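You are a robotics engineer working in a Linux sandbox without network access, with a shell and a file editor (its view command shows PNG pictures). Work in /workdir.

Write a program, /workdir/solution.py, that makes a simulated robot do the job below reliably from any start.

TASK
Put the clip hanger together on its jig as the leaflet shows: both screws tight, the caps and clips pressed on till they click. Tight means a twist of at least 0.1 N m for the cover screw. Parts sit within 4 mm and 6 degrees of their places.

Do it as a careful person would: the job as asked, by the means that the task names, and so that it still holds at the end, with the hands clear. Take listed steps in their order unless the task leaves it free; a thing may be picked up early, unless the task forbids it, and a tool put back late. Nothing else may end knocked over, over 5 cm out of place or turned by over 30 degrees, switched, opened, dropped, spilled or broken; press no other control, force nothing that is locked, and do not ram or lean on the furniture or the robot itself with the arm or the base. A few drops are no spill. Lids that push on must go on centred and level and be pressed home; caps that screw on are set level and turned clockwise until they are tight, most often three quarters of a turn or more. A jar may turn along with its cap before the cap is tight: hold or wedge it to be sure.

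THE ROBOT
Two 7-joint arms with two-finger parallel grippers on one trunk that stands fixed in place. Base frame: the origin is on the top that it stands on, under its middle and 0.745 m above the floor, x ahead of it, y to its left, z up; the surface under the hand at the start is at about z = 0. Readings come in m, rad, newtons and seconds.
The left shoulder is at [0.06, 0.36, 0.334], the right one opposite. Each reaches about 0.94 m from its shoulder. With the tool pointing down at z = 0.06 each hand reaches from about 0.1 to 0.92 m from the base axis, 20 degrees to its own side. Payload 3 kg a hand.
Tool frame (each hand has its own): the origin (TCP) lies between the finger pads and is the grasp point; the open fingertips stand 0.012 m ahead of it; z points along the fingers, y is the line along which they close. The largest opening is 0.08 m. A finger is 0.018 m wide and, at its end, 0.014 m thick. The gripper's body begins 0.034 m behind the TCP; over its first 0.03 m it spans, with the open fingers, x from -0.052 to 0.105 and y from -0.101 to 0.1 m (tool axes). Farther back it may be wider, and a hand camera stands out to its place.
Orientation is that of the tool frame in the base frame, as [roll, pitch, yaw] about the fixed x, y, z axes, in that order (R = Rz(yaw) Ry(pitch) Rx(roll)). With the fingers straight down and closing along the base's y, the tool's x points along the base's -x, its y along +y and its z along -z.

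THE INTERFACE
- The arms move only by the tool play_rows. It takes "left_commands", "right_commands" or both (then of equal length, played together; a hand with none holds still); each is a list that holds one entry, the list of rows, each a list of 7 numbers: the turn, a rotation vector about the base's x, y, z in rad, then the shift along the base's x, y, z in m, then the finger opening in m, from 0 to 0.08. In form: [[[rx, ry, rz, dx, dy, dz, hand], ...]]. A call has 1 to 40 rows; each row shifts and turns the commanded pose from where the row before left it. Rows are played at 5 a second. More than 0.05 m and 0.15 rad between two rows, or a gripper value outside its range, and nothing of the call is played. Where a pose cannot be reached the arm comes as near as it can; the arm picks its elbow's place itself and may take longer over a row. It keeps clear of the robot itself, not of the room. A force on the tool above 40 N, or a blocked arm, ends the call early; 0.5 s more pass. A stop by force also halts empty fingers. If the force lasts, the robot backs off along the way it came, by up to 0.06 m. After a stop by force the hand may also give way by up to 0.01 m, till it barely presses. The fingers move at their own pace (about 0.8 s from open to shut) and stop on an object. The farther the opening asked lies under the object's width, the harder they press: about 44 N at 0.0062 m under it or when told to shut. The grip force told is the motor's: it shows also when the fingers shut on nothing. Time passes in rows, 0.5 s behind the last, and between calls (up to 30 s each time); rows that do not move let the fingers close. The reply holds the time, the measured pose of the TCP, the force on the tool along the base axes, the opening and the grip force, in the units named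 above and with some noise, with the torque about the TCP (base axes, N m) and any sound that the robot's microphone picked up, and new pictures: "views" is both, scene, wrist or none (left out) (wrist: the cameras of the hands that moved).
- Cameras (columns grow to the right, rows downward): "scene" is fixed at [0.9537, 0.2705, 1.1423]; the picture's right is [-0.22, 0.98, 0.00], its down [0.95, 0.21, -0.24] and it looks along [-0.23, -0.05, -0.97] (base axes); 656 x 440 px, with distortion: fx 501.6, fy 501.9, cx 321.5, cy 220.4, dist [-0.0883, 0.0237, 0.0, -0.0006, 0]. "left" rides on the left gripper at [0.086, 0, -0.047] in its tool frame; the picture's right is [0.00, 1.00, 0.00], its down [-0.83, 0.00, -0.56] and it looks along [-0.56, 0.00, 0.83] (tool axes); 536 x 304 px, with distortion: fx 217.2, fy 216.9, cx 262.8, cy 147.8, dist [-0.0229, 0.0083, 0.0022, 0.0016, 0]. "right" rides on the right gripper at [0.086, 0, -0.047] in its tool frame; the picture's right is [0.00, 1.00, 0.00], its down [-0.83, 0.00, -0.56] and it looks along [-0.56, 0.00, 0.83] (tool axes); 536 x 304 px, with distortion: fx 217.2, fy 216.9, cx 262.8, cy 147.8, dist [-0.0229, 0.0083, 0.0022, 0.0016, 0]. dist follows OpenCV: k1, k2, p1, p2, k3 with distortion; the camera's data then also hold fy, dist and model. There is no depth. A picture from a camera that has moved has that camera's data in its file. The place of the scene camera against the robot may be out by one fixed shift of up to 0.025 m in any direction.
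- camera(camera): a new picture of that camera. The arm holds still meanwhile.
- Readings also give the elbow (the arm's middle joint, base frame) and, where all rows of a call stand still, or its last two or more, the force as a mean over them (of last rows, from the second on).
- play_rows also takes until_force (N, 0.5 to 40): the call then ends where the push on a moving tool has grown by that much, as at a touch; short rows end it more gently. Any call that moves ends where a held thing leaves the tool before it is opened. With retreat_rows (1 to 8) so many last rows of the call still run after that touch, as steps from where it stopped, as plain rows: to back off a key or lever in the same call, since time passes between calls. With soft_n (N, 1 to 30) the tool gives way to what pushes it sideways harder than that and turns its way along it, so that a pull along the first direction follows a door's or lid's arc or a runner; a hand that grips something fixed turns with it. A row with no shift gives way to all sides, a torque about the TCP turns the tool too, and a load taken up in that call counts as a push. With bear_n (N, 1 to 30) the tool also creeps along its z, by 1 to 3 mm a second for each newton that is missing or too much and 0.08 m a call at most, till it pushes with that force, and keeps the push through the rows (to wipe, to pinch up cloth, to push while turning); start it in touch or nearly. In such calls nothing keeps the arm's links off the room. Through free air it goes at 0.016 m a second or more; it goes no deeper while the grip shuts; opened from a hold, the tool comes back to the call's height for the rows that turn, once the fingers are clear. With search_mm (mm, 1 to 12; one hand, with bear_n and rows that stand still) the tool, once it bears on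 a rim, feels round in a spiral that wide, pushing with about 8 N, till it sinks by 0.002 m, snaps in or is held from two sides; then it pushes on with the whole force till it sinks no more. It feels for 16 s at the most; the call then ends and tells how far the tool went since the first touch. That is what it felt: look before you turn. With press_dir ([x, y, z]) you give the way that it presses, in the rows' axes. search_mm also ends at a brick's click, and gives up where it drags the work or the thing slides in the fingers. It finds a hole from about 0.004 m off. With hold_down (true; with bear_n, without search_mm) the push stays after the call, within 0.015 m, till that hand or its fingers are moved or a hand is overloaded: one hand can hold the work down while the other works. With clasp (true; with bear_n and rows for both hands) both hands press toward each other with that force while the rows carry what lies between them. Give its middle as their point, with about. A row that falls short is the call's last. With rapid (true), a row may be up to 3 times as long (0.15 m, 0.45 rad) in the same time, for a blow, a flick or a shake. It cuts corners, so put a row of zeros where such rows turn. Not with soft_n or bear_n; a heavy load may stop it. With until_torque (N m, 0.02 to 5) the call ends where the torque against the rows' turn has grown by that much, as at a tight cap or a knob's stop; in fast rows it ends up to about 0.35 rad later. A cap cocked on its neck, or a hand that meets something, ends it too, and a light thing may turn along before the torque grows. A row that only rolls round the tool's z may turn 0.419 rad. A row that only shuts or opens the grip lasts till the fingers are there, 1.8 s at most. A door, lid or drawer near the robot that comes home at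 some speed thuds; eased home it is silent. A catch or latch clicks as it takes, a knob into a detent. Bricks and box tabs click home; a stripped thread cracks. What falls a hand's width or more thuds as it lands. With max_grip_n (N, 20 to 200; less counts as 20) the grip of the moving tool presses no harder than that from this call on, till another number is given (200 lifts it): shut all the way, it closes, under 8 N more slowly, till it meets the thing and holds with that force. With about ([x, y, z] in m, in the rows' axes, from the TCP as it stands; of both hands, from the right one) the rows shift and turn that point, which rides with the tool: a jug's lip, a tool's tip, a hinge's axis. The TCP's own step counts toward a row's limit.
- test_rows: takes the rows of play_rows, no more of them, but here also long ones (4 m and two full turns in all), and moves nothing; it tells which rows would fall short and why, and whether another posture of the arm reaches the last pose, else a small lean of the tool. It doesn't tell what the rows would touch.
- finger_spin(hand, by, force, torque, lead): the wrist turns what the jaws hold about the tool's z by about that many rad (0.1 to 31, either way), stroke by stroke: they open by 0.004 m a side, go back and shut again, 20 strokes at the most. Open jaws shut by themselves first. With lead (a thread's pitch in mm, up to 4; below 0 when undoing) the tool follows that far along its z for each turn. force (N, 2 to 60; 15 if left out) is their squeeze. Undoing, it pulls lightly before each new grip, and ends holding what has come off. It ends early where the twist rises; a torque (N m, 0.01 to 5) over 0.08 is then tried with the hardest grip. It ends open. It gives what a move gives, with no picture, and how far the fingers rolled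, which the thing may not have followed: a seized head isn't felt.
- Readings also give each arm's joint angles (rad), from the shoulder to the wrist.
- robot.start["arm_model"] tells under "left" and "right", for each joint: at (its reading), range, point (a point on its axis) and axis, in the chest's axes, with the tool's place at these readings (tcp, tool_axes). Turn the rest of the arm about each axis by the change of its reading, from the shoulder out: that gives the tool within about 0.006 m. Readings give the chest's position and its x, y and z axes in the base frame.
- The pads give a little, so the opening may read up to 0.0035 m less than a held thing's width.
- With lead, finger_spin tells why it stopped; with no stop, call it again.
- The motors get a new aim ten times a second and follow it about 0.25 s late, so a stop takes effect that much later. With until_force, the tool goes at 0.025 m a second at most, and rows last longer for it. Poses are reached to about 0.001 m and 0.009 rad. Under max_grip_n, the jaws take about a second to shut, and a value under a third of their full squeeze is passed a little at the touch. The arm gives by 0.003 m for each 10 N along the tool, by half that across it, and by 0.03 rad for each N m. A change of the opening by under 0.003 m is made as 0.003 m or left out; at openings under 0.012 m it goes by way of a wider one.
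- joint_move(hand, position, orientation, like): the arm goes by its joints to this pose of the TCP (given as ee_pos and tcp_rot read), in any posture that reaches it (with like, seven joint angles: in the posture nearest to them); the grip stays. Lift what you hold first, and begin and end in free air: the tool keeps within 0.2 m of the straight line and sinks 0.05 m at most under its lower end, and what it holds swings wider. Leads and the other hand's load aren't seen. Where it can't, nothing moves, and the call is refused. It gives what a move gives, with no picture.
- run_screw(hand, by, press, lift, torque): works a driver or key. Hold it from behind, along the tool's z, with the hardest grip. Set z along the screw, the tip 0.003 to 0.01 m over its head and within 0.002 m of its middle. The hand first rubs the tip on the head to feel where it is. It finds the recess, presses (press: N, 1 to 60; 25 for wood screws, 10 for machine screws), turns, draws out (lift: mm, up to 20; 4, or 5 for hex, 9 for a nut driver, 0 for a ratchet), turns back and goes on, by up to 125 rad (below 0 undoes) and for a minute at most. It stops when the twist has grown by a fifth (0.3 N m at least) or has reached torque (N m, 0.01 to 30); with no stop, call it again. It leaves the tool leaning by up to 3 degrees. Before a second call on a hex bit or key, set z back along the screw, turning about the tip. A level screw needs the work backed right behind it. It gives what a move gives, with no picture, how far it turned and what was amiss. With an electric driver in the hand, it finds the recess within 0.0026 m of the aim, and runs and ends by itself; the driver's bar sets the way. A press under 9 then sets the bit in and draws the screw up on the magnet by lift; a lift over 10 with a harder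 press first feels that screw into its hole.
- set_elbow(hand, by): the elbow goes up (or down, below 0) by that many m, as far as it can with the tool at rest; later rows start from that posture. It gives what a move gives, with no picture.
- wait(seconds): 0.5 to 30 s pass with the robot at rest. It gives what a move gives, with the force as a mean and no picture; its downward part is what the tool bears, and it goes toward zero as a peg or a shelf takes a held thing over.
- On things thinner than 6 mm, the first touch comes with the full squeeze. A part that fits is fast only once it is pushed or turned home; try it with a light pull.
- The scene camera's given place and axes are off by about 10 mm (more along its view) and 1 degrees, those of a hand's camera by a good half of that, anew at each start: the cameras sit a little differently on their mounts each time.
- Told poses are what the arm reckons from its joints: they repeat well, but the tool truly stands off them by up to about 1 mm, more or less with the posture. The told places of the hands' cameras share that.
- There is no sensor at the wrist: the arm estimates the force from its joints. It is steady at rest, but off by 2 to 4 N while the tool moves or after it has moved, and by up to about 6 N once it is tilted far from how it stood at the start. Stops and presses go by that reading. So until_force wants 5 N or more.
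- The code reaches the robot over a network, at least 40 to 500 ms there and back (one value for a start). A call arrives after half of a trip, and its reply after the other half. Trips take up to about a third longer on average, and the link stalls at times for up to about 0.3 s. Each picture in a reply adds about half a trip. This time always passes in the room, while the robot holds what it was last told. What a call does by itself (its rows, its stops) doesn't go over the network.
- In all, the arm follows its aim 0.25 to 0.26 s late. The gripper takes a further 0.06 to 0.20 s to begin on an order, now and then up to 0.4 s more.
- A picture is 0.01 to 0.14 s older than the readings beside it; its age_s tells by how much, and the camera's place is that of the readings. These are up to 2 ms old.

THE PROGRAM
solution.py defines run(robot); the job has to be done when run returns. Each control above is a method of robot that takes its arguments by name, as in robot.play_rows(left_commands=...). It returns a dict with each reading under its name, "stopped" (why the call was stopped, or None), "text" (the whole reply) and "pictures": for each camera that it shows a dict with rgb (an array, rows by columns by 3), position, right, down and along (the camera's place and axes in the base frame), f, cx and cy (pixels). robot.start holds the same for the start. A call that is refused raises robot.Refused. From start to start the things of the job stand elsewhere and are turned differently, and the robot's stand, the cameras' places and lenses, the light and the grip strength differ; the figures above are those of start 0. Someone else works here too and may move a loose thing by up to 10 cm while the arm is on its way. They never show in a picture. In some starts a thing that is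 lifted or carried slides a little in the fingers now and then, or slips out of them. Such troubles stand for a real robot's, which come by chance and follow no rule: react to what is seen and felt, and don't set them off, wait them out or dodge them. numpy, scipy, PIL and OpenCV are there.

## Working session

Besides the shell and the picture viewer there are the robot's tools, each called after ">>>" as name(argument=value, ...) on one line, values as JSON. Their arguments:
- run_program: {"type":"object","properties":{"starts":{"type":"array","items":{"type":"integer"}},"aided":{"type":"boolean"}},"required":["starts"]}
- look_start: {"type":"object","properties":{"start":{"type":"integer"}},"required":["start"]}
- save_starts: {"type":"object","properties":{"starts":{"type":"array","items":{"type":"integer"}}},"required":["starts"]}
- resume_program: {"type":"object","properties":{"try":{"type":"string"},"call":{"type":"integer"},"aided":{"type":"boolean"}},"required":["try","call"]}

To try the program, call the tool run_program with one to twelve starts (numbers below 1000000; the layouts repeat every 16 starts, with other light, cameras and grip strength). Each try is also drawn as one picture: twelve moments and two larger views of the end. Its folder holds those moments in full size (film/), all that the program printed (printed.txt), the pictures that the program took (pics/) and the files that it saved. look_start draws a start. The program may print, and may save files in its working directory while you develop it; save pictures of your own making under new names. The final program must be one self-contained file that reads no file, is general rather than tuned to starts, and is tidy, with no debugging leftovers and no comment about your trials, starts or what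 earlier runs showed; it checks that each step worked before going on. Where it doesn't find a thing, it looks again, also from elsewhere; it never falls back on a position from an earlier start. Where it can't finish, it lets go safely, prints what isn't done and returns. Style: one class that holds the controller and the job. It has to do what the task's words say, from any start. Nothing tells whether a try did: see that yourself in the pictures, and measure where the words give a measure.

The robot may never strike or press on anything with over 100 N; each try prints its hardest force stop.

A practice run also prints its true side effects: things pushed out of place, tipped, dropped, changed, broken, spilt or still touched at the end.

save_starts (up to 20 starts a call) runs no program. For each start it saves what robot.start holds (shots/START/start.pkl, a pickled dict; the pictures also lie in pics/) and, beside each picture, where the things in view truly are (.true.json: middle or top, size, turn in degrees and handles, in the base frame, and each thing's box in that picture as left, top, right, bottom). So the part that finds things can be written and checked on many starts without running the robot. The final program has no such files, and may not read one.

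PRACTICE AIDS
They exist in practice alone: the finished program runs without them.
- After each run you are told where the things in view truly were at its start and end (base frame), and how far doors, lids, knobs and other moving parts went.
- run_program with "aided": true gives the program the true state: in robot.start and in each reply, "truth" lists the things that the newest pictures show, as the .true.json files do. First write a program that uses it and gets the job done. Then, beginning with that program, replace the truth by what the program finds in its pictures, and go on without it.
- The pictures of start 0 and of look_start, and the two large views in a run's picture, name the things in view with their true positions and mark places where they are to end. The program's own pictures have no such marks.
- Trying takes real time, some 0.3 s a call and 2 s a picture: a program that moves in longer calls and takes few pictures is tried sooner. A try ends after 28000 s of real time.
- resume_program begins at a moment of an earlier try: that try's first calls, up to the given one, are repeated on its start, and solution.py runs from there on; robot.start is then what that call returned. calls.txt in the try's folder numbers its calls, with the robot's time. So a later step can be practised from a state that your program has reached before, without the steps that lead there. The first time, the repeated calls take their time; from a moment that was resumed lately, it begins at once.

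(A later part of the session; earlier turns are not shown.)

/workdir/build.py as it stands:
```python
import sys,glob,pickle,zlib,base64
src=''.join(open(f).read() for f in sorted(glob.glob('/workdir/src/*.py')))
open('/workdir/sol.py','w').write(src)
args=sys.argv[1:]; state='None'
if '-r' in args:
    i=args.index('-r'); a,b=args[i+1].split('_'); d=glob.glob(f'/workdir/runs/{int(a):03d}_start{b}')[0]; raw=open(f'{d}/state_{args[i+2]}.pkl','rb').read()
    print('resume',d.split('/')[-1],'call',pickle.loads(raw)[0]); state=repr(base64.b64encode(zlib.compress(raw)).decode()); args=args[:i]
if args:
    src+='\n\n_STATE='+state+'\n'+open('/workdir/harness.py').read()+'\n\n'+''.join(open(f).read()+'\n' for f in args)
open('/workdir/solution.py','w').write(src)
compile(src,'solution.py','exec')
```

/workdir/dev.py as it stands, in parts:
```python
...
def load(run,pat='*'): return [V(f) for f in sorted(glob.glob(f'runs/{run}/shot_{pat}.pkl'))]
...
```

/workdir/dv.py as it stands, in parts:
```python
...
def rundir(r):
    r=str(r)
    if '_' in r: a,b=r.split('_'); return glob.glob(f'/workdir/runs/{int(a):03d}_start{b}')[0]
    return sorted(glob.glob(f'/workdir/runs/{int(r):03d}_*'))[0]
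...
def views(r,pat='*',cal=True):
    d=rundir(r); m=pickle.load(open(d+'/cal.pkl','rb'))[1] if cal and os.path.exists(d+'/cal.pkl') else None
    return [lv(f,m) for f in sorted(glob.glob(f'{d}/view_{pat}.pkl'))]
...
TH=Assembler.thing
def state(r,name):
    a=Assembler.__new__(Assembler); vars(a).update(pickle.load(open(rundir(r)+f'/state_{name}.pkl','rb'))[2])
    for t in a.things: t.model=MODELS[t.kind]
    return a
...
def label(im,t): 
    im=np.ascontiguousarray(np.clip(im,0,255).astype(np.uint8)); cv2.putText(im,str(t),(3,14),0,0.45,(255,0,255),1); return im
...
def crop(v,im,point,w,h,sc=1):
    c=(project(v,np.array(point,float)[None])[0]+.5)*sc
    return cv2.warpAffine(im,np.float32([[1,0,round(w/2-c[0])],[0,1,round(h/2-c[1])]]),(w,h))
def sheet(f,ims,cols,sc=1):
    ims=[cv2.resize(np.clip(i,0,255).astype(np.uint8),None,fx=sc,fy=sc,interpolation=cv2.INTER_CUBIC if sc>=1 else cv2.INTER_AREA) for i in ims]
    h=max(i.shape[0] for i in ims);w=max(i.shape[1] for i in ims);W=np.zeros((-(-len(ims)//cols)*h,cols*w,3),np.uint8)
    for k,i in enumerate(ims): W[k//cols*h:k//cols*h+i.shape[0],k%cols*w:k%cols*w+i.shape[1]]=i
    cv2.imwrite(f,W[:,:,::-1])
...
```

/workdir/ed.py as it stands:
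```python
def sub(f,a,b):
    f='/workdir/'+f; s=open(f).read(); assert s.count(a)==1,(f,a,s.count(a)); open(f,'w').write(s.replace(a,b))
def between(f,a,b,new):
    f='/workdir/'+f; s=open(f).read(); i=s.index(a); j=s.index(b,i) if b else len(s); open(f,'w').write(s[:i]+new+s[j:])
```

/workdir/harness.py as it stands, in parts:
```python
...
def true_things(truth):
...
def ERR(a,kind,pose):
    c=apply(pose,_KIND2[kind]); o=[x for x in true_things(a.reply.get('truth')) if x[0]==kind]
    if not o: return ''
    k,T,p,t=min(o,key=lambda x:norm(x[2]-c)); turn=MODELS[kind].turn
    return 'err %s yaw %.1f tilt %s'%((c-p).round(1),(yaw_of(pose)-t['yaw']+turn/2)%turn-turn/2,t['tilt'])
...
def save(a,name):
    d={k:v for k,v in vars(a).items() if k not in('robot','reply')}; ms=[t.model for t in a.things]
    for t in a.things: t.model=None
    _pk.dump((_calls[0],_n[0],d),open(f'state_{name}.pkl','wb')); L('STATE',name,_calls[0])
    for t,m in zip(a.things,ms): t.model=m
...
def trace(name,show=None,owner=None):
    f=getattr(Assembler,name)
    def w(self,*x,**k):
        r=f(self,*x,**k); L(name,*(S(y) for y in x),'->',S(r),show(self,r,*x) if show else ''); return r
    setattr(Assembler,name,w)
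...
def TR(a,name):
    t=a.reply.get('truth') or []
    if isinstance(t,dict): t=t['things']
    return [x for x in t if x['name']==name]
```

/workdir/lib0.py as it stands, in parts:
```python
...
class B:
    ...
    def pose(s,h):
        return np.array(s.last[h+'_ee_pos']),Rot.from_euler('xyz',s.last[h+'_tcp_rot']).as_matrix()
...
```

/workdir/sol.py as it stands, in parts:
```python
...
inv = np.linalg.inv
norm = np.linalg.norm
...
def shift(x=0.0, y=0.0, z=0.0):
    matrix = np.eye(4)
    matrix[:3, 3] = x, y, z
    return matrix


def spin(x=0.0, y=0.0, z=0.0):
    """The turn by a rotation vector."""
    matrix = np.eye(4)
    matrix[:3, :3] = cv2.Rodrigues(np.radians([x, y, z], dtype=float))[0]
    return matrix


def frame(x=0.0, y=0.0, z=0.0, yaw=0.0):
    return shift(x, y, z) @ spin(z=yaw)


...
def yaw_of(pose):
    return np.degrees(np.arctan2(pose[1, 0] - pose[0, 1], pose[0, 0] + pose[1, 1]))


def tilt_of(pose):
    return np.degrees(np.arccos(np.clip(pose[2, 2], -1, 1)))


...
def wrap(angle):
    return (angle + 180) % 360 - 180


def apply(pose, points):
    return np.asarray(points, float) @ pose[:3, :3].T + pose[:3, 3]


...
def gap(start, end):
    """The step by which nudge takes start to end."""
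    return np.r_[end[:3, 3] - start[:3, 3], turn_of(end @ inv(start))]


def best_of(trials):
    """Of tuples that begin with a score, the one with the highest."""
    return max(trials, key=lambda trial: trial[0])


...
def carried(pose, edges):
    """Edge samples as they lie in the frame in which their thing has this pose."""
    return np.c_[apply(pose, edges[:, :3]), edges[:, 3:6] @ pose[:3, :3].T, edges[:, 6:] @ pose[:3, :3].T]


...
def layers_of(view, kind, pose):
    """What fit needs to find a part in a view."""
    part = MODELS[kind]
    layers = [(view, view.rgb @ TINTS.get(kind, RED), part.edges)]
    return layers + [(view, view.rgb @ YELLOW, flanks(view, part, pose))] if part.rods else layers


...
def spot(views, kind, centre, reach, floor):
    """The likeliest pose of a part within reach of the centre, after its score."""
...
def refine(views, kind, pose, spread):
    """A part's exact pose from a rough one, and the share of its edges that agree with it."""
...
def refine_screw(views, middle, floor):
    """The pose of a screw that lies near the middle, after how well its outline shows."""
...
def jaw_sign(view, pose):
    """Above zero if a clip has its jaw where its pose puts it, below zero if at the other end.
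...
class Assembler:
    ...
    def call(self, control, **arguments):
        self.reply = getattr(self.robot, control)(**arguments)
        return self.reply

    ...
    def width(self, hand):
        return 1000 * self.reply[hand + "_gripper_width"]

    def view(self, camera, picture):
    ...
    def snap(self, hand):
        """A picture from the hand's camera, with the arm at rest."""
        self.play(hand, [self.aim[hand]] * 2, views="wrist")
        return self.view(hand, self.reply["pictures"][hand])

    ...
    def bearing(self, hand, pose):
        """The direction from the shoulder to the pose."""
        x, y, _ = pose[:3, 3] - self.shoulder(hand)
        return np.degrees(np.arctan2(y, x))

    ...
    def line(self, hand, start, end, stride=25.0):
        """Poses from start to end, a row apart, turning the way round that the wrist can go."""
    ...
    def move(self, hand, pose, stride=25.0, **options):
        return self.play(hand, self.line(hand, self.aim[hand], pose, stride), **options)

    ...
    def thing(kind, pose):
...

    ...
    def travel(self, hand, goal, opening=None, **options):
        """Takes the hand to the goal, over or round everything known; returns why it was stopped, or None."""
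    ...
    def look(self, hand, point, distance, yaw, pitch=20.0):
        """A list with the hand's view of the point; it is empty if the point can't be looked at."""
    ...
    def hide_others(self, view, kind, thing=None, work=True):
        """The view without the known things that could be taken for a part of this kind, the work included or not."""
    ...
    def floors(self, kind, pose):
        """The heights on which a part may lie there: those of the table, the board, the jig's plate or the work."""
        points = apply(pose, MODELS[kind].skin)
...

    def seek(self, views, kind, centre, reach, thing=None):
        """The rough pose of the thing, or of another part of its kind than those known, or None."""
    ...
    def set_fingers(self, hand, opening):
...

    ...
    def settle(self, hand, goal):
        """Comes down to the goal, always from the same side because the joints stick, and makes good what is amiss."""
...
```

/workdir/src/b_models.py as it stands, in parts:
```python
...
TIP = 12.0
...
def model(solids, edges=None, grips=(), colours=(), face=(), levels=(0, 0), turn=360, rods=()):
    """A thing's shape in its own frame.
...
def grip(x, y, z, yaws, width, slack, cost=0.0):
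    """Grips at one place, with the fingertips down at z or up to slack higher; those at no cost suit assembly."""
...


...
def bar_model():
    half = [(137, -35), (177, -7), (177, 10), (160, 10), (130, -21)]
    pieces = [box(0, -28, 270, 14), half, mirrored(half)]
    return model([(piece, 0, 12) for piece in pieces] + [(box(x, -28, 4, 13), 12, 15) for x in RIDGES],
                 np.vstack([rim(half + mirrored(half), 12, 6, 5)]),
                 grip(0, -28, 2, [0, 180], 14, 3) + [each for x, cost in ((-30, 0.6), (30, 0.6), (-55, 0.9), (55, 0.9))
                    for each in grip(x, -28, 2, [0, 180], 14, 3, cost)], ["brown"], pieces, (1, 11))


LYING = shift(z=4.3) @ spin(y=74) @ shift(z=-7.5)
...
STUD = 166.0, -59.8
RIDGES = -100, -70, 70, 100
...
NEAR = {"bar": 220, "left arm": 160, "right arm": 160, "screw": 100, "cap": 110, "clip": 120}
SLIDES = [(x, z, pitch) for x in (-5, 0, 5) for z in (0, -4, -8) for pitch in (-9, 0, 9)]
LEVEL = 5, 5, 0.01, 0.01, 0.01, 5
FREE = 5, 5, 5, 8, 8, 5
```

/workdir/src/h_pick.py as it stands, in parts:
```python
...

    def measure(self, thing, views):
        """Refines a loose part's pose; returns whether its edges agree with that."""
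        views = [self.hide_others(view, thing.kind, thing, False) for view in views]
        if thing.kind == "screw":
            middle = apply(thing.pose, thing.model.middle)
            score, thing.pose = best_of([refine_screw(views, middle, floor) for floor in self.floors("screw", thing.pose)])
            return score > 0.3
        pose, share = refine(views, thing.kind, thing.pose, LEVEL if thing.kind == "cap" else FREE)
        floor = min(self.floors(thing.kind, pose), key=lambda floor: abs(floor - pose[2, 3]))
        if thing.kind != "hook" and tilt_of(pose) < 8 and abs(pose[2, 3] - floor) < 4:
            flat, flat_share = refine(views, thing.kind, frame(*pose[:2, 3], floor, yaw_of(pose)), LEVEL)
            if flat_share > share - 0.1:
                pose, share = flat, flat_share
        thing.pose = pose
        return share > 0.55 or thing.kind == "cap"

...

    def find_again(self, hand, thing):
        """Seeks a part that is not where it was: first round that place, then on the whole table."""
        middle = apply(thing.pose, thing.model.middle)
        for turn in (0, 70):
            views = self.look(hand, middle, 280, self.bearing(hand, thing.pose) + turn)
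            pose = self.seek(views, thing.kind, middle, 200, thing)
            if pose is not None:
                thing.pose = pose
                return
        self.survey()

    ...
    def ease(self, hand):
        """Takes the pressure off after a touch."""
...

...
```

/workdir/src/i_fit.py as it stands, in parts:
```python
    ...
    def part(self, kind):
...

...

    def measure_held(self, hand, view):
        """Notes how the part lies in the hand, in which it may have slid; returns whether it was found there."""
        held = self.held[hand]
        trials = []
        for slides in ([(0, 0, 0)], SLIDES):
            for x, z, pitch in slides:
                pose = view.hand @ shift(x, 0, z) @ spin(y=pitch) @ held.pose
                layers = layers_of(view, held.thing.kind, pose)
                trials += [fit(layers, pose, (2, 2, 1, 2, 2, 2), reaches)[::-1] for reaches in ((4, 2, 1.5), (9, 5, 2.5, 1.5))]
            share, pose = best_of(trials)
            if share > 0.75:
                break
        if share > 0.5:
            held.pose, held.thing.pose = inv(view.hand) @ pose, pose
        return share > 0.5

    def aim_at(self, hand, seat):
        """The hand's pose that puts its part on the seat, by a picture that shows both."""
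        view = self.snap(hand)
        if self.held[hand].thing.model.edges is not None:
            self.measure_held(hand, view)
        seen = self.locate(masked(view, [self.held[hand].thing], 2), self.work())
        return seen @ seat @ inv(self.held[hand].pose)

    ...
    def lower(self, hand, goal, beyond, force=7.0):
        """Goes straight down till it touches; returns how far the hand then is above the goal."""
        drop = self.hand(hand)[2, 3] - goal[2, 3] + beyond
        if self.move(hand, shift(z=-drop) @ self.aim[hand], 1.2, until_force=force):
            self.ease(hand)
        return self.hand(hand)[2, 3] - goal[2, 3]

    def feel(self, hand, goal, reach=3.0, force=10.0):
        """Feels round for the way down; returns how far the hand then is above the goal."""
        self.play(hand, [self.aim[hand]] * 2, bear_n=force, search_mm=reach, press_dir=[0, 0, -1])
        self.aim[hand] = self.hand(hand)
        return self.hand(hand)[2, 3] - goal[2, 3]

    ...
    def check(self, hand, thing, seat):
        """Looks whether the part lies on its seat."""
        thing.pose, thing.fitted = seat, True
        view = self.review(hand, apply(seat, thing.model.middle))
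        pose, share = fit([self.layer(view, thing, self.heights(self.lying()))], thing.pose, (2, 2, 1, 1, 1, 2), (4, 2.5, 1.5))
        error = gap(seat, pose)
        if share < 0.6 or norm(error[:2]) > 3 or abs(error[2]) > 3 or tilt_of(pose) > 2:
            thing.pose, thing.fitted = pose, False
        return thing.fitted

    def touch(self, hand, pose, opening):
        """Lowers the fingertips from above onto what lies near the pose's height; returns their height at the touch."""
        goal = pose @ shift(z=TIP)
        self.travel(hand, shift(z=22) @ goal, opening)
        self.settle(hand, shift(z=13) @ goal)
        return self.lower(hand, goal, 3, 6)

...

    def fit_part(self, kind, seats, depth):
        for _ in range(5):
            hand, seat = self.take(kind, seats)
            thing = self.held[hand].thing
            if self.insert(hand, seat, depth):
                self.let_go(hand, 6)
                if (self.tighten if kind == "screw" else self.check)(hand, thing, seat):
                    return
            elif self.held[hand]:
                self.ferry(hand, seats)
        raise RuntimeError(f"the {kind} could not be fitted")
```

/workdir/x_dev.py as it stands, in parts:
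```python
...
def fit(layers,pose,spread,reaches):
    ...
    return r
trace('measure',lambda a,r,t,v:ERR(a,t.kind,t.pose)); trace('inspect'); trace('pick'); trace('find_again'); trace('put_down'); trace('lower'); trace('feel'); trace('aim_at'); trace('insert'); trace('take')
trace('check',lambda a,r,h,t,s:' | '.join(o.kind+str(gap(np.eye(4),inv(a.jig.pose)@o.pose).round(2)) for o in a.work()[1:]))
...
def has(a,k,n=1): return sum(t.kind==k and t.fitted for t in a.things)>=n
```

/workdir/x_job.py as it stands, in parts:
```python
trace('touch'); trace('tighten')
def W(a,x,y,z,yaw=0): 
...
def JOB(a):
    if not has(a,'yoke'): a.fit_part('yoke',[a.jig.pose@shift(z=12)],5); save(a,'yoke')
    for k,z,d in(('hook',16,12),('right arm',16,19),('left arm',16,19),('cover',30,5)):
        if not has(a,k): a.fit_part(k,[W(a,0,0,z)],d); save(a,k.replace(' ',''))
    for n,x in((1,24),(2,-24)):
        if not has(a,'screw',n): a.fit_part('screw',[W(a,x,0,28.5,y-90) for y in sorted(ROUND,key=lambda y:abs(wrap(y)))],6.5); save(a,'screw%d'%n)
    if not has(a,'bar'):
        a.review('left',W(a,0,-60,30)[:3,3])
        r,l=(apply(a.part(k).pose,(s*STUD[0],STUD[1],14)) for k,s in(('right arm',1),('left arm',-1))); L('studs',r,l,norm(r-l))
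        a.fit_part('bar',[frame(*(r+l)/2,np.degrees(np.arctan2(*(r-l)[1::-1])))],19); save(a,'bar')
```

```bash
cd /workdir && sed -n '/#393/,/#415/p' runs/024_start0/log.txt | grep -E 'spot|  fit' | head -14 | cut -c1-120; sed -n '/#431/,/#446/p' runs/024_start0/log.txt | grep -vE 'travel|raise|settle' | sed 's/  */ /g' | cut -c1-200; python3 - <<'EOF'
exec(open('dv.py').read().split("if __name__")[0])
vs=views('24_0','101*',cal=False)+views('24_0','113*',cal=False)+views('24_0','115*',cal=False)+views('24_0','116*',cal=False)
sheet('v/a.png',[label(v.raw.copy(),v.name) for v in vs],2,1.4)
EOF
```

```text
  fit locate [88] 0.79 [-0.22  0.13  0.16 -0.02  0.02  0.07]
  fit review [92] 0.96 [ 0.26 -0.07 -0.   -0.   -0.    0.04]
  fit review [76] 0.96 [-0.05  0.07  0.   -0.   -0.   -0.57]
  fit review [75] 0.91 [ 1.1   0.11  0.   -0.    0.    0.04]
  spot bar 0.51 (670.5 525.7 0.0 y180.0 t0.0)
  spot bar 0.51 (670.9 524.2 0.0 y180.0 t0.0)
  spot bar 0.63 (670.5 525.7 0.0 y180.0 t0.0)
  spot bar 0.63 (668.9 524.2 0.0 y180.0 t0.0)
  spot bar 0.53 (670.3 525.6 0.0 y180.0 t0.0)
  spot bar 0.52 (668.7 526.0 0.0 y180.0 t0.0)
  spot bar 0.65 (670.3 525.6 0.0 y180.0 t0.0)
  spot bar 0.64 (670.7 526.0 0.0 y180.0 t0.0)
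  spot bar 0.52 (670.2 525.4 0.0 y180.0 t0.0)
  spot bar 0.52 (670.6 525.8 0.0 y180.0 t0.0)
 #431 1444s aimat l views=wrist (753.8 168.5 86.7 y89.8 t0.3) w13.0 F [-1. 0. -1.] 
 fit measureheld [114] 0.94 [ 0. 0.38 -0.22 2.13 0.08 -0.09]
 fit measureheld [114] 0.94 [ 0. 0.39 -0.21 2.24 0.1 -0.1 ]
 fit locate [64, 4, 92, 73, 74] 0.81 [-0.48 -0.14 0.68 -0.09 0.14 0.13]
aim_at left (724.9 170.8 30.3 y89.9 t0.0) -> (752.8 170.6 45.8 y90.1 t2.3) 
 #432 1445s insert l (752.7 170.6 71.6 y90.2 t2.7) w13.0 F [-1. 1. 1.] 
 #433 1446s aimat l views=wrist (752.7 171.0 71.6 y90.3 t2.6) w13.0 F [-2. 1. 1.] 
 fit measureheld [114] 0.95 [-0. 0.43 0.02 -0.12 0.01 0.03]
 fit measureheld [114] 0.95 [ 0. 0.44 0.01 -0.09 0. 0.04]
 fit locate [63, 4, 92, 73, 74] 0.78 [-0.35 0.14 0.83 -0.01 0.13 0.09]
aim_at left (724.9 170.8 30.3 y89.9 t0.0) -> (753.1 170.6 45.8 y90.0 t2.1) 
 #436 1454s lower l until_f=7.00 (753.6 170.7 53.6 y90.0 t1.6) w13.0 F [-1. 1. 2.] row 16 (left hand): TOUCH 
 #437 1455s ease l (753.5 170.7 54.2 y90.0 t2.1) w13.0 F [-2. 0. 0.] 
lower left (753.1 170.6 45.8 y90.0 t2.1) 4 -> 8.43 
 #438 1458s feel l bear_n=10.00 search_=3.00 press_d=[0 0 -1] (753.8 171.2 43.6 y90.1 t1.8) w13.0 F [-2. 0. 1.] row 2 (left hand): SANK {'the left tool went since the first touch': [0.0003, 0.0004, -0
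feel left (753.1 170.6 45.8 y90.0 t2.1) -> -2.17 
insert left (724.9 170.8 30.3 y89.9 t0.0) 19 -> True 
 #439 1459s setfingers l (753.8 171.2 43.4 y90.1 t1.8) w19.1 F [-1. 0. 0.] 
 #440 1460s letgo l (753.9 171.1 73.0 y90.1 t1.8) w19.1 F [-1. 1. 0.] 
 #443 1467s review l views=wrist (724.4 171.6 129.0 y0.1 t19.8) w19.1 F [-1. 2. -1.] 
 fit locate [76] 0.69 [-0.03 0.11 0.12 -0. 0.05 0.06]
 fit review [92] 0.98 [-0.2 -0.43 -0. -0. -0. 0.11]
 fit review [66] 0.92 [-0.28 -0.29 0. -0. -0. 0.06]
 fit review [68] 0.79 [ 1.61 0.59 0. -0. 0. 0.01]
 fit review [112] 0.71 [ 0.67 -0.41 -0. 0. -0. -0.08]
 fit check [113] 0.76 [ 0.19 -0.27 0.17 2.86 0.02 0. ]
check left bar(725.6 171.7 30.5 y89.8 t2.9) (724.9 170.8 30.3 y89.9 t0.0) -> False yoke[-0.27 0.41 12.21 0.09 0.09 -0.03] | cover[-0.61 0.04 30. -0. -0. -0.05] | right arm[-0.73 -0.14 16.79 -0.09 0.11
 #445 1470s inspect l views=wrist (749.0 168.8 177.0 y-15.9 t20.1) w19.1 F [-2. 0. -1.] 
 spot bar 0.57 (731.4 174.9 18.0 y90.6 t0.0)
 spot bar 0.54 (731.8 181.4 12.0 y90.6 t0.0)
 spot bar 0.59 (725.8 171.6 30.0 y89.4 t0.0)
 spot bar 0.58 (725.8 171.6 31.0 y89.4 t0.0)
 spot bar 0.43 (719.8 165.6 49.0 y89.4 t0.0)
 fit refine [114] 0.62 [-4.93 0.84 9.01 -4.44 -2.86 0.01]
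measure bar(726.5 168.8 31.1 y90.2 t19.1) [v116] -> True err [-3.1 -1.5 4.2] yaw 0.2 tilt 2
inspect left bar(726.5 168.8 31.1 y90.2 t19.1) -> [v116] 
```

View /workdir/v/a.png

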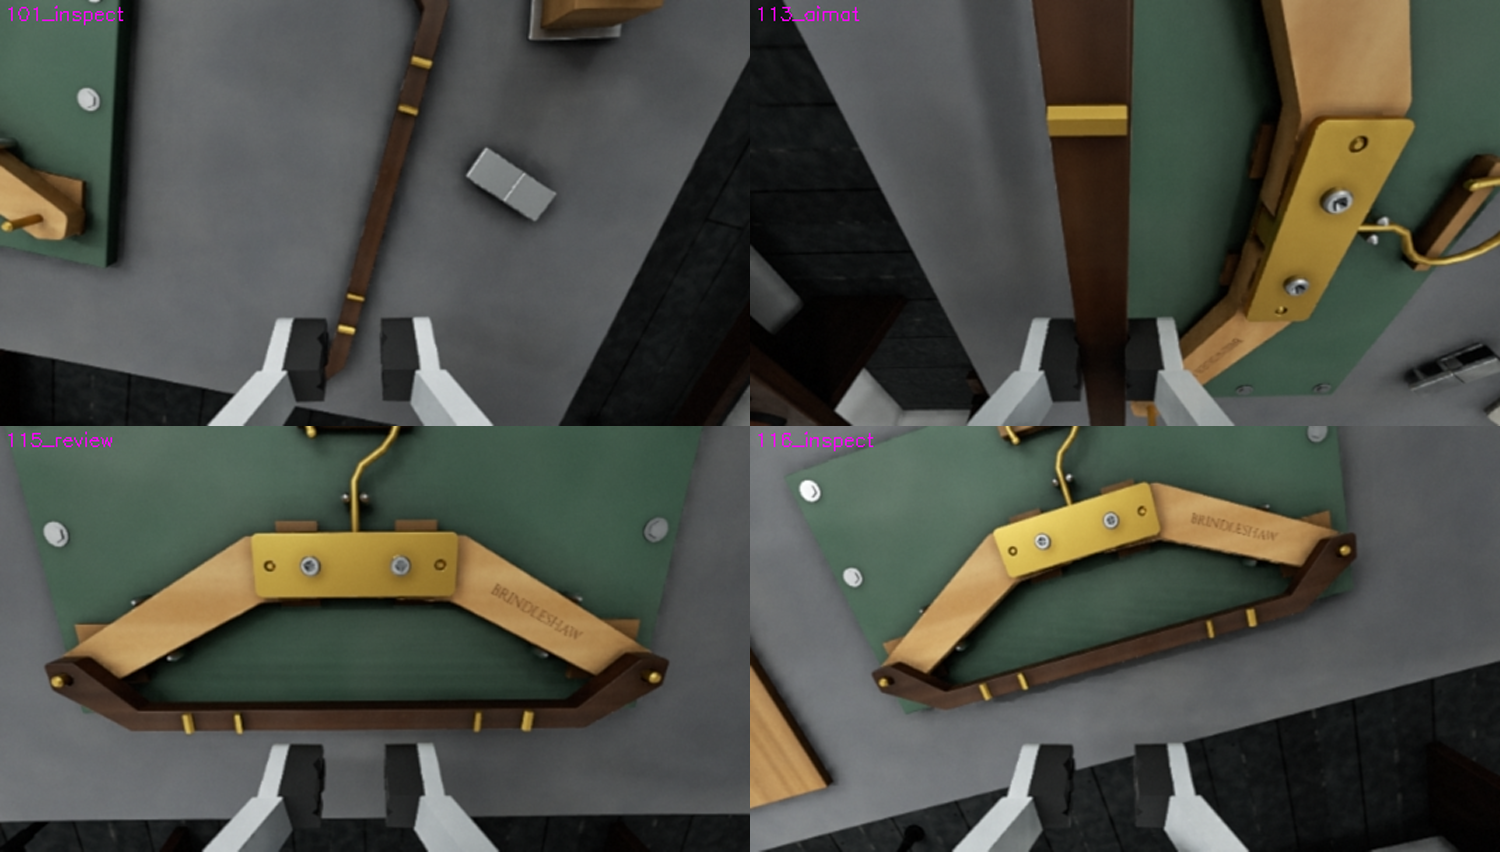

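```bash
cd /workdir && python3 - <<'EOF'
exec(open('dv.py').read().split("if __name__")[0])
last=None
for f in sorted(glob.glob(rundir('24_0')+'/view_*.pkl')):
    d=pickle.load(open(f,'rb')); t=d['truth']; t=t['things'] if isinstance(t,dict) else t or []
    s=[(round(x['centre'][1]*1000),round(x['centre'][2]*1000),x['yaw']) for x in t if x['name']=='cover screw' and abs(x['centre'][0]-.665)<.004 and x['centre'][1]>.1]
    if s and s!=last: print(f[-18:],d['call'],d['time'],s); last=s
EOF
grep -E '#28[5-8]' runs/024_start0/log.txt | cut -c1-200
```

```text
ew_086_inspect.pkl 288 889.4 [(194, 31, 142.0)]
view_098_aimat.pkl 354 1073.5 [(147, 68, -131.0), (194, 31, 142.0)]
view_099_aimat.pkl 356 1075.6 [(149, 50, -131.0), (194, 31, 142.0)]
iew_100_review.pkl 393 1344.6 [(146, 31, 164.0), (194, 32, -175.0)]
ew_101_inspect.pkl 396 1351.2 [(146, 31, 164.0)]
view_113_aimat.pkl 431 1444.1 [(146, 31, 164.0), (194, 32, -175.0)]
view_143_aimat.pkl 514 1705.3 [(145, 31, 164.0), (193, 32, -175.0)]
   #285 874s raiseelbow l set_elbow by=0.30 (663.8 194.2 48.6 y124.9 t1.0) w17.3 F [-0.  0. -1.]  {'left hand out of reach, approached as far as the arm can': 'row 1'}
   #286 881s travel l   (429.4 620.5 318.4 y0.4 t0.3) w17.3 F [-0.  1.  0.]  
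   #287 888s travel r   (748.8 -58.6 40.2 y23.8 t0.3) w17.7 F [-1.  1.  2.]  
   #288 889s inspect r  views=wrist (748.9 -58.8 40.6 y23.7 t0.3) w17.7 F [-1.  1.  2.]  
```

```bash
cd /workdir && cat > x_spin.py <<'EOF'
def JOB(a):
    hand='left'; a.aim[hand]=a.hand(hand); a.opening[hand]=0
    def show(w):
        r=a.reply; st=r['stopped']; ro=r.get('fingers rolled'); a.call('play_rows',left_commands=[[[0,0,0,0,0,0,a.width(hand)/1000 if a.width(hand)>12 else 0]]],views='scene')
        print(w,ro,st,[(round(t['centre'][1]*1000),round(t['centre'][2]*1000),t['yaw']) for t in TR(a,'cover screw')],[(t['yaw'],t['tilt']) for t in TR(a,'yoke cover')+TR(a,'pinned yoke')])
    def show(w):
        r=a.reply; st=r['stopped']; ro=r.get('fingers rolled'); a.aim[hand]=a.hand(hand); a.opening[hand]=max(a.width(hand),16); g=a.aim[hand]
        a.move(hand,shift(z=40)@g); a.move(hand,frame(*g[:2,3],90,-40)); a.snap(hand)
        print(w,ro,st,[(round(t['centre'][1]*1000),round(t['centre'][2]*1000),t['yaw']) for t in TR(a,'cover screw')],[(t['yaw'],t['tilt']) for t in TR(a,'yoke cover')+TR(a,'pinned yoke')])
        a.settle(hand,frame(664.3,146.7,60,-20)); a.move(hand,frame(664.3,146.7,47.8,-20),3)
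    a.set_fingers(hand,20); show('start')
    for by,f in((15,20),(14,20),(6,20),(4,45),(4,45)):
        a.call('finger_spin',hand=hand,by=by,force=f,torque=0.25,lead=0.05); show(f)
EOF
python3 build.py x_dev.py x_spin.py -r 24_0 screw2
```

```text
resume 024_start0 call 390
```

>>> resume_program(try="024_start0", call=369, aided=true)

```text
start 0: the program ran to its end; ended at 1330 s after 41 calls; force stops 0; side effects: none; picture: runs/025_start0/film.png
truly, at the start (base frame, m): pinned yoke middle [0.85, -0.16, 0.012], turned 89.0 degrees; brass hook middle [0.473, -0.292, 0.005], turned 87.0 degrees; left hanger arm middle [0.822, 0.209, 0.017], turned 59.0 degrees; right hanger arm middle [0.734, 0.422, 0.017], turned 21.0 degrees; yoke cover middle [0.585, -0.165, 0.021], turned 180.0 degrees; cranked trouser bar middle [0.671, 0.536, 0.008], turned 180.0 degrees; cover screw middle [0.725, -0.075, 0.004], turned -48.0 degrees; cover screw middle [0.707, -0.266, 0.012], turned 18.0 degrees; domed cap middle [0.462, -0.112, 0.008], turned -164.0 degrees; trouser clip middle [0.632, 0.637, 0.007], turned 163.0 degrees; domed cap middle [0.505, 0.186, 0.008], turned -133.0 degrees; trouser clip middle [0.475, 0.336, 0.007], turned -39.0 degrees; fittings board middle [0.667, -0.205, 0.009], turned 90.0 degrees; stubby screwdriver middle [0.501, 0.636, 0.052], turned -77.0 degrees; leaflet middle [0.307, 0.21, 0.133], turned 95.0 degrees; screwdriver stand middle [0.5, 0.638, 0.019], turned 106.0 degrees
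truly, at the end (base frame, m): pinned yoke middle [0.665, 0.17, 0.024], turned 89.0 degrees; brass hook middle [0.62, 0.17, 0.023], turned 90.0 degrees; left hanger arm middle [0.693, 0.073, 0.033], turned 90.0 degrees; right hanger arm middle [0.694, 0.267, 0.033], turned 90.0 degrees; yoke cover middle [0.665, 0.17, 0.032], turned -91.0 degrees; cranked trouser bar middle [0.671, 0.536, 0.008], turned 180.0 degrees; cover screw middle [0.665, 0.146, 0.031], turned 157.0 degrees; cover screw middle [0.665, 0.194, 0.031], turned 143.0 degrees; domed cap middle [0.462, -0.112, 0.008], turned -164.0 degrees; trouser clip middle [0.632, 0.637, 0.007], turned 163.0 degrees; trouser clip middle [0.475, 0.336, 0.007], turned -39.0 degrees; fittings board middle [0.667, -0.205, 0.009], turned 90.0 degrees; leaflet middle [0.307, 0.21, 0.133], turned 95.0 degrees
start None None [(146, 37, -132.0), (194, 31, 144.0)] [(-90.0, 0), (90.0, 0)]
20 14.992 None [(145, 34, 89.0), (193, 31, 144.0)] [(-90.0, 0), (90.0, 0)]
20 13.998 None [(146, 32, 7.0), (194, 31, 144.0)] [(-90.0, 0), (90.0, 0)]
20 6.004 None [(146, 31, -175.0), (194, 31, 144.0)] [(-90.0, 0), (90.0, 0)]
45 3.997 None [(146, 31, 160.0), (194, 31, 144.0)] [(-90.0, 0), (90.0, 0)]
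45 3.997 None [(146, 31, 157.0), (194, 31, 143.0)] [(-91.0, 0), (89.0, 0)]
fitted ['yoke', 'cover', 'right arm', 'left arm', 'hook', 'screw', 'screw'] 1330.4
```

```bash
cd /workdir && cat > x_spin.py <<'EOF'
def JOB(a):
    hand='left'; a.aim[hand]=g=a.hand(hand); a.opening[hand]=max(a.width(hand),16)
    a.move(hand,shift(z=40)@g); a.move(hand,frame(*g[:2,3],90,-40)); a.snap(hand)
    print([(round(t['centre'][1]*1000),round(t['centre'][2]*1000),t['yaw']) for t in TR(a,'cover screw')])
EOF
python3 build.py x_dev.py x_spin.py -r 24_0 screw2
```

```text
resume 024_start0 call 390
```

>>> resume_program(try="024_start0", call=373, aided=true)

```text
start 0: the program ran to its end; ended at 1261 s after 3 calls; force stops 0; side effects: none; picture: runs/026_start0/film.png
truly, at the start (base frame, m): pinned yoke middle [0.85, -0.16, 0.012], turned 89.0 degrees; brass hook middle [0.473, -0.292, 0.005], turned 87.0 degrees; left hanger arm middle [0.822, 0.209, 0.017], turned 59.0 degrees; right hanger arm middle [0.734, 0.422, 0.017], turned 21.0 degrees; yoke cover middle [0.585, -0.165, 0.021], turned 180.0 degrees; cranked trouser bar middle [0.671, 0.536, 0.008], turned 180.0 degrees; cover screw middle [0.725, -0.075, 0.004], turned -48.0 degrees; cover screw middle [0.707, -0.266, 0.012], turned 18.0 degrees; domed cap middle [0.462, -0.112, 0.008], turned -164.0 degrees; trouser clip middle [0.632, 0.637, 0.007], turned 163.0 degrees; domed cap middle [0.505, 0.186, 0.008], turned -133.0 degrees; trouser clip middle [0.475, 0.336, 0.007], turned -39.0 degrees; fittings board middle [0.667, -0.205, 0.009], turned 90.0 degrees; stubby screwdriver middle [0.501, 0.636, 0.052], turned -77.0 degrees; leaflet middle [0.307, 0.21, 0.133], turned 95.0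 degrees; screwdriver stand middle [0.5, 0.638, 0.019], turned 106.0 degrees
truly, at the end (base frame, m): pinned yoke middle [0.665, 0.17, 0.024], turned 90.0 degrees; brass hook middle [0.62, 0.17, 0.023], turned 90.0 degrees; left hanger arm middle [0.693, 0.073, 0.033], turned 90.0 degrees; right hanger arm middle [0.694, 0.266, 0.033], turned 90.0 degrees; yoke cover middle [0.664, 0.17, 0.033], turned -90.0 degrees; cranked trouser bar middle [0.671, 0.536, 0.008], turned 180.0 degrees; cover screw middle [0.665, 0.146, 0.031], turned -171.0 degrees; cover screw middle [0.665, 0.194, 0.032], turned -169.0 degrees; domed cap middle [0.462, -0.112, 0.008], turned -164.0 degrees; trouser clip middle [0.632, 0.637, 0.007], turned 163.0 degrees; trouser clip middle [0.475, 0.336, 0.007], turned -39.0 degrees; leaflet middle [0.307, 0.21, 0.133], turned 95.0 degrees; fittings board middle [0.667, -0.205, 0.009], turned 90.0 degrees
[(146, 31, -171.0), (194, 32, -169.0)]
fitted ['yoke', 'cover', 'right arm', 'left arm', 'hook', 'screw', 'screw'] 1261.2
```

```bash
cd /workdir
cat > t12.py <<'EOF'
exec(open('dv.py').read().split("if __name__")[0])
a=state('24_0','screw2'); ims=[]
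for v in views('24_0','08[6-9]*',cal=False)+views('24_0','09[0-7]*',cal=False):
    a.things=[TH(k,p) for k,p,f in v.things]
    for t,(k,p,f) in zip(a.things,v.things): t.fitted=f
    a.jig=[t for t in a.things if t.kind=='jig'][0]
    th=[t for t in a.things if t.kind=='screw' and not t.fitted][0]
    tr=min((x for x in true_things(v.truth) if x[0]=='screw'),key=lambda x:norm(x[2]-th.pose[:3,3]))
    m=a.hide_others(v,'screw',th); fl=0 if tr[2][2]<8 else 12
    s,p=spot([m],'screw',tr[2],60,fl); s2,p2=spot([m],'screw',tr[2],0,fl)
    r=refine_screw([m],apply(p,(0,0,7.5)),fl); r2=refine_screw([m],tr[2],fl)
    print(v.name,'best %.2f d%.0f ref %.2f | true %.2f ref %.2f'%(s,norm((apply(p,(0,0,7.5))-tr[2])[:2]),r[0],s2,r2[0]),(apply(r2[1],(0,0,7.5))-tr[2]).round(1),round(wrap(yaw_of(r2[1])-tr[3]['yaw'])))
    if v.name[:3] in('088','089','096','097'):
        im=cv2.resize(m.rgb*(0.6+0.4*m.clear[...,None]),None,fx=3,fy=3,interpolation=cv2.INTER_CUBIC)
        ims.append(label(crop(v,im,tr[2]+(-12,0,0),380,330,3),v.name))
sheet('v/a.png',ims,4)
EOF
python3 t12.py
```

```text
086_inspect best 1.68 d4 ref 0.78 | true 1.68 ref 0.78 [0.5 0.3 0.3] 144
087_pick best 1.11 d6 ref 0.39 | true 1.11 ref 0.40 [-0.2 -1.1  0.3] 123
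088_inspect best 1.31 d26 ref 0.34 | true 1.22 ref 0.86 [-0.2  2.1  0.3] 136
089_pick best 0.76 d25 ref 0.37 | true 0.72 ref 0.83 [0.2 2.5 0.3] 136
090_inspect best 1.39 d4 ref 0.93 | true 1.39 ref 0.93 [1.  0.9 0.3] 133
091_pick best 1.22 d8 ref 0.51 | true 1.22 ref 0.54 [1.  0.1 0.3] 122
092_inspect best 1.26 d24 ref 0.35 | true 1.07 ref 0.83 [-0.5  2.   0.3] 134
093_pick best 0.71 d4 ref 0.68 | true 0.71 ref 0.69 [0.2 2.9 0.3] 136
094_inspect best 1.40 d4 ref 0.93 | true 1.40 ref 0.92 [0.8 0.8 0.3] 131
095_pick best 1.26 d9 ref 0.47 | true 1.26 ref 0.49 [-2.1 -0.6  0.3] 127
096_inspect best 1.30 d2 ref 0.79 | true 1.30 ref 0.77 [0.3 1.5 0.3] 134
097_pick best 1.28 d3 ref 0.91 | true 1.28 ref 0.91 [0.2 2.3 0.3] 135
```

```bash
cd /workdir && python3 - <<'EOF'
from ed import *
sub('src/b_models.py','''for each in grip(x, -28, 2, [0, 180], 14, 3, cost)], ["brown"], pieces, (1, 11))''',
'''for each in grip(x, -28, 2, [0, 180], 14, 3, cost)], ["brown"], pieces, (1, 11),
                 rods=[((x, -34, 13.2), (x, -22, 13.2), 2.1) for x in RIDGES])''')
between('src/h_pick.py','    def measure(self','    def find_again','''    def measure(self, thing, pose, views):
        """A loose part's exact pose from a rough one, after the share of its edges that agree with it."""
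        kind = thing.kind
        views = [self.hide_others(view, kind, thing, False) for view in views]
        if kind == "screw":
            return best_of([refine_screw(views, apply(pose, thing.model.middle), floor) for floor in self.floors(kind, pose)])
        pose, share = refine(views, kind, pose, LEVEL if kind == "cap" else FREE)
        floor = min(self.floors(kind, pose), key=lambda floor: abs(floor - pose[2, 3]))
        if kind != "hook" and tilt_of(pose) < (25 if kind == "bar" else 8) and abs(pose[2, 3] - floor) < 6:
            flat, flat_share = refine(views, kind, frame(*pose[:2, 3], floor, yaw_of(pose)), LEVEL)
            if flat_share > share - 0.1:
                return flat_share, flat
        return share, pose

    def inspect(self, hand, thing):
        """Looks closely at a loose part and notes how it lies; returns the views, none if it isn't there."""
        kind, middle = thing.kind, apply(thing.pose, thing.model.middle)
        yaw, pitch = self.bearing(hand, thing.pose), 20
        if kind in ACROSS:
            yaw, pitch = yaw + wrap(2 * (yaw_of(thing.pose) + ACROSS[kind] - yaw)) / 2, 0 if kind == "clip" else 20
        views = self.look(hand, middle, NEAR.get(kind, 130), yaw, pitch)
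        poses = [pose for pose in (self.seek(views, kind, middle, 60, thing), thing.pose) if pose is not None]
        share, pose = best_of([self.measure(thing, pose, views) for pose in poses]) if views else (0, None)
        if share < 0.55:
            return []
        thing.pose = pose
        if kind == "clip" and jaw_sign(views[0], pose) < 0:
            thing.pose = pose @ frame(0, -20, 0, 180)
        return views

''')
sub('src/b_models.py','SLIDES =','ACROSS = {"clip": 0, "bar": 90}\nSLIDES =')
sub('src/h_pick.py','''        middle = apply(thing.pose, thing.model.middle)
        if not self.measure(thing, [view]) or norm((apply(thing.pose, thing.model.middle) - middle)[:2]) > 6:
            return False
        self.measure(thing, views + [view])
''','''        share, pose = self.measure(thing, thing.pose, [view])
        if share < 0.35 or norm((apply(pose, thing.model.middle) - apply(thing.pose, thing.model.middle))[:2]) > 6:
            return False
        _, thing.pose = self.measure(thing, pose, views + [view])
''')
between('src/i_fit.py','    def measure_held','    def aim_at','''    def measure_held(self, hand, view):
        """Notes how the part lies in the hand, in which it may have slid; returns whether it was found there."""
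        held = self.held[hand]
        layers = [(view, image, carried(held.pose, edges))
                  for _, image, edges in layers_of(view, held.thing.kind, view.hand @ held.pose)]
        trials = []
        for slides in ([(0, 0, 0)], SLIDES):
            trials += [fit(layers, view.hand @ shift(x, 0, z) @ spin(y=pitch), HELD, reaches)[::-1]
                       for x, z, pitch in slides for reaches in ((4, 2, 1.5), (9, 5, 2.5, 1.5))]
            share, pose = best_of(trials)
            if share > 0.75:
                break
        if share > 0.5:
            held.pose = inv(view.hand) @ pose @ held.pose
        held.thing.pose = view.hand @ held.pose
        return share > 0.5

''')
sub('src/b_models.py','FREE = 5, 5, 5, 8, 8, 5\n','FREE = 5, 5, 5, 8, 8, 5\nHELD = 2, 1, 1.5, 0.5, 3, 1\n')
between('src/i_fit.py','        drop = self.hand(hand)[2, 3]','    def feel','''        drop = self.hand(hand)[2, 3] - goal[2, 3] + beyond
        touched = self.move(hand, shift(z=-drop) @ self.aim[hand], 1.2, until_force=force)
        height = self.hand(hand)[2, 3] - goal[2, 3]
        if touched:
            self.ease(hand)
        return height

''')
sub('src/i_fit.py','''        error = gap(seat, pose)
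        if share < 0.6 or norm(error[:2]) > 3 or abs(error[2]) > 3 or tilt_of(pose) > 2:
''','''        if share < 0.6 or np.abs(apply(pose, thing.model.skin) - apply(seat, thing.model.skin)).max() > 4.5:
''')
between('src/i_fit.py','    def touch(','    def fit_part','''    def touch(self, hand, point, opening):
        """Lowers the fingertips onto what stands up to 10 mm above the point; returns how high that is."""
        goal = frame(*point, self.bearing(hand, shift(*point))) @ shift(z=TIP)
        self.travel(hand, shift(z=22) @ goal, opening)
        self.settle(hand, shift(z=13) @ goal)
        return self.lower(hand, goal, 3, 6)

    def straddle(self, hand, depth):
        """Takes the closed fingers from the top of a screw's head to its two sides."""
        top = self.aim[hand]
        self.move(hand, shift(z=3) @ top)
        self.set_fingers(hand, 20)
        self.move(hand, shift(z=-depth) @ top, 2)

    def lift_off(self, hand):
        self.set_fingers(hand, 20)
        self.move(hand, shift(z=12) @ self.aim[hand], 6)

    def run_down(self, hand, thing, seat):
        """Turns the screw that stands on the seat till its head is on the cover; returns whether it is."""
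        point = (*seat[:2, 3], self.part("cover").pose[2, 3] + 5)
        thing.pose, thing.fitted = seat, True
        cover = self.touch(hand, point, 22)
        self.lift_off(hand)
        for _ in range(6):
            head = self.touch(hand, point, 0) - cover
            if cover > 2.5 or head < 4.5:
                break
            self.straddle(hand, 3.2)
            self.call("finger_spin", hand=hand, by=min(2 * np.pi * (head - 3.5), 19), force=20, torque=0.08, lead=1)
            self.aim[hand] = self.hand(hand)
            self.lift_off(hand)
        self.move(hand, shift(z=12) @ self.aim[hand], 6)
        thing.fitted = cover < 2.5 and 3 < head < 4.5
        thing.pose = shift(*point) @ (shift(z=-11) if thing.fitted else LYING)
        return thing.fitted

    def tighten(self, hand, screw):
        """Turns a screw that is run down till the twist has risen and the pads slip at their hardest grip."""
        self.touch(hand, apply(screw.pose, (0, 0, 11)), 0)
        self.straddle(hand, 2.6)
        start, risen = self.aim[hand], False
        for stroke in range(6):
            self.move(hand, start @ spin(z=50), opening=20)
            self.set_fingers(hand, 0)
            if abs(self.width(hand) - 10) > 2.5:
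                break
            risen |= bool(self.move(hand, start @ spin(z=-50), until_torque=0.13))
            self.move(hand, start @ spin(z=-60), until_torque=0.35)
            self.set_fingers(hand, 20)
            if risen and stroke >= 2:
                self.lift_off(hand)
                return
        self.lift_off(hand)
        raise RuntimeError("a screw did not get tight")

''')
sub('src/i_fit.py','self.tighten if kind','self.run_down if kind')
sub('x_dev.py',"trace('measure',lambda a,r,t,v:ERR(a,t.kind,t.pose));","trace('measure',lambda a,r,t,p,v:ERR(a,t.kind,r[1]));")
sub('x_job.py',"trace('tighten')","trace('run_down')")
sub('x_job.py',"    if not has(a,'bar'):\n","""    if not has(a,'bar'):
        for s in[t for t in a.things if t.kind=='screw']: a.tighten('left',s); a.snap('left'); print([t['yaw'] for t in TR(a,'cover screw')])
""")
EOF
cat > x_cap.py <<'EOF'
_JOB=JOB
def JOB(a):
    _JOB(a)
    p=apply(a.part('right arm').pose,(*STUD,26))
    seats=[frame(*p,y) for y in(0,-30,30,-60,60,-90,90)]
    t=[t for t in a.things if t.kind=='cap'][0]
    for pitch in(20,0,-20): a.look('left' if t.pose[1,3]>0 else 'right',t.pose[:3,3]+(0,0,8),90,0,pitch)
    save(a,'bar2')
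EOF
python3 build.py x_dev.py x_job.py x_cap.py -r 24_0 screw2
```

```text
resume 024_start0 call 390
```

>>> resume_program(try="024_start0", call=390, aided=true)

```text
start 0: the program ran to its end; ended at 1509 s after 82 calls; force stops 0; side effects: none; picture: runs/027_start0/film.png
truly, at the start (base frame, m): pinned yoke middle [0.85, -0.16, 0.012], turned 89.0 degrees; brass hook middle [0.473, -0.292, 0.005], turned 87.0 degrees; left hanger arm middle [0.822, 0.209, 0.017], turned 59.0 degrees; right hanger arm middle [0.734, 0.422, 0.017], turned 21.0 degrees; yoke cover middle [0.585, -0.165, 0.021], turned 180.0 degrees; cranked trouser bar middle [0.671, 0.536, 0.008], turned 180.0 degrees; cover screw middle [0.725, -0.075, 0.004], turned -48.0 degrees; cover screw middle [0.707, -0.266, 0.012], turned 18.0 degrees; domed cap middle [0.462, -0.112, 0.008], turned -164.0 degrees; trouser clip middle [0.632, 0.637, 0.007], turned 163.0 degrees; domed cap middle [0.505, 0.186, 0.008], turned -133.0 degrees; trouser clip middle [0.475, 0.336, 0.007], turned -39.0 degrees; fittings board middle [0.667, -0.205, 0.009], turned 90.0 degrees; stubby screwdriver middle [0.501, 0.636, 0.052], turned -77.0 degrees; leaflet middle [0.307, 0.21, 0.133], turned 95.0 degrees; screwdriver stand middle [0.5, 0.638, 0.019], turned 106.0 degrees
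truly, at the end (base frame, m): pinned yoke middle [0.665, 0.169, 0.024], turned 90.0 degrees; brass hook middle [0.62, 0.169, 0.023], turned 90.0 degrees; left hanger arm middle [0.693, 0.073, 0.033], turned 90.0 degrees; right hanger arm middle [0.694, 0.266, 0.033], turned 90.0 degrees; yoke cover middle [0.665, 0.17, 0.033], turned -90.0 degrees; cranked trouser bar middle [0.738, 0.169, 0.038], turned 90.0 degrees; cover screw middle [0.665, 0.193, 0.032], turned 105.0 degrees; domed cap middle [0.462, -0.112, 0.008], turned -164.0 degrees; trouser clip middle [0.632, 0.637, 0.007], turned 163.0 degrees; domed cap middle [0.505, 0.186, 0.008], turned -133.0 degrees; trouser clip middle [0.475, 0.336, 0.007], turned -39.0 degrees; leaflet middle [0.307, 0.21, 0.133], turned 95.0 degrees; fittings board middle [0.667, -0.205, 0.009], turned 90.0 degrees
[155.0, -169.0]
[155.0, 105.0]
fitted ['yoke', 'cover', 'right arm', 'left arm', 'bar', 'hook', 'screw', 'screw'] 1509.2
```

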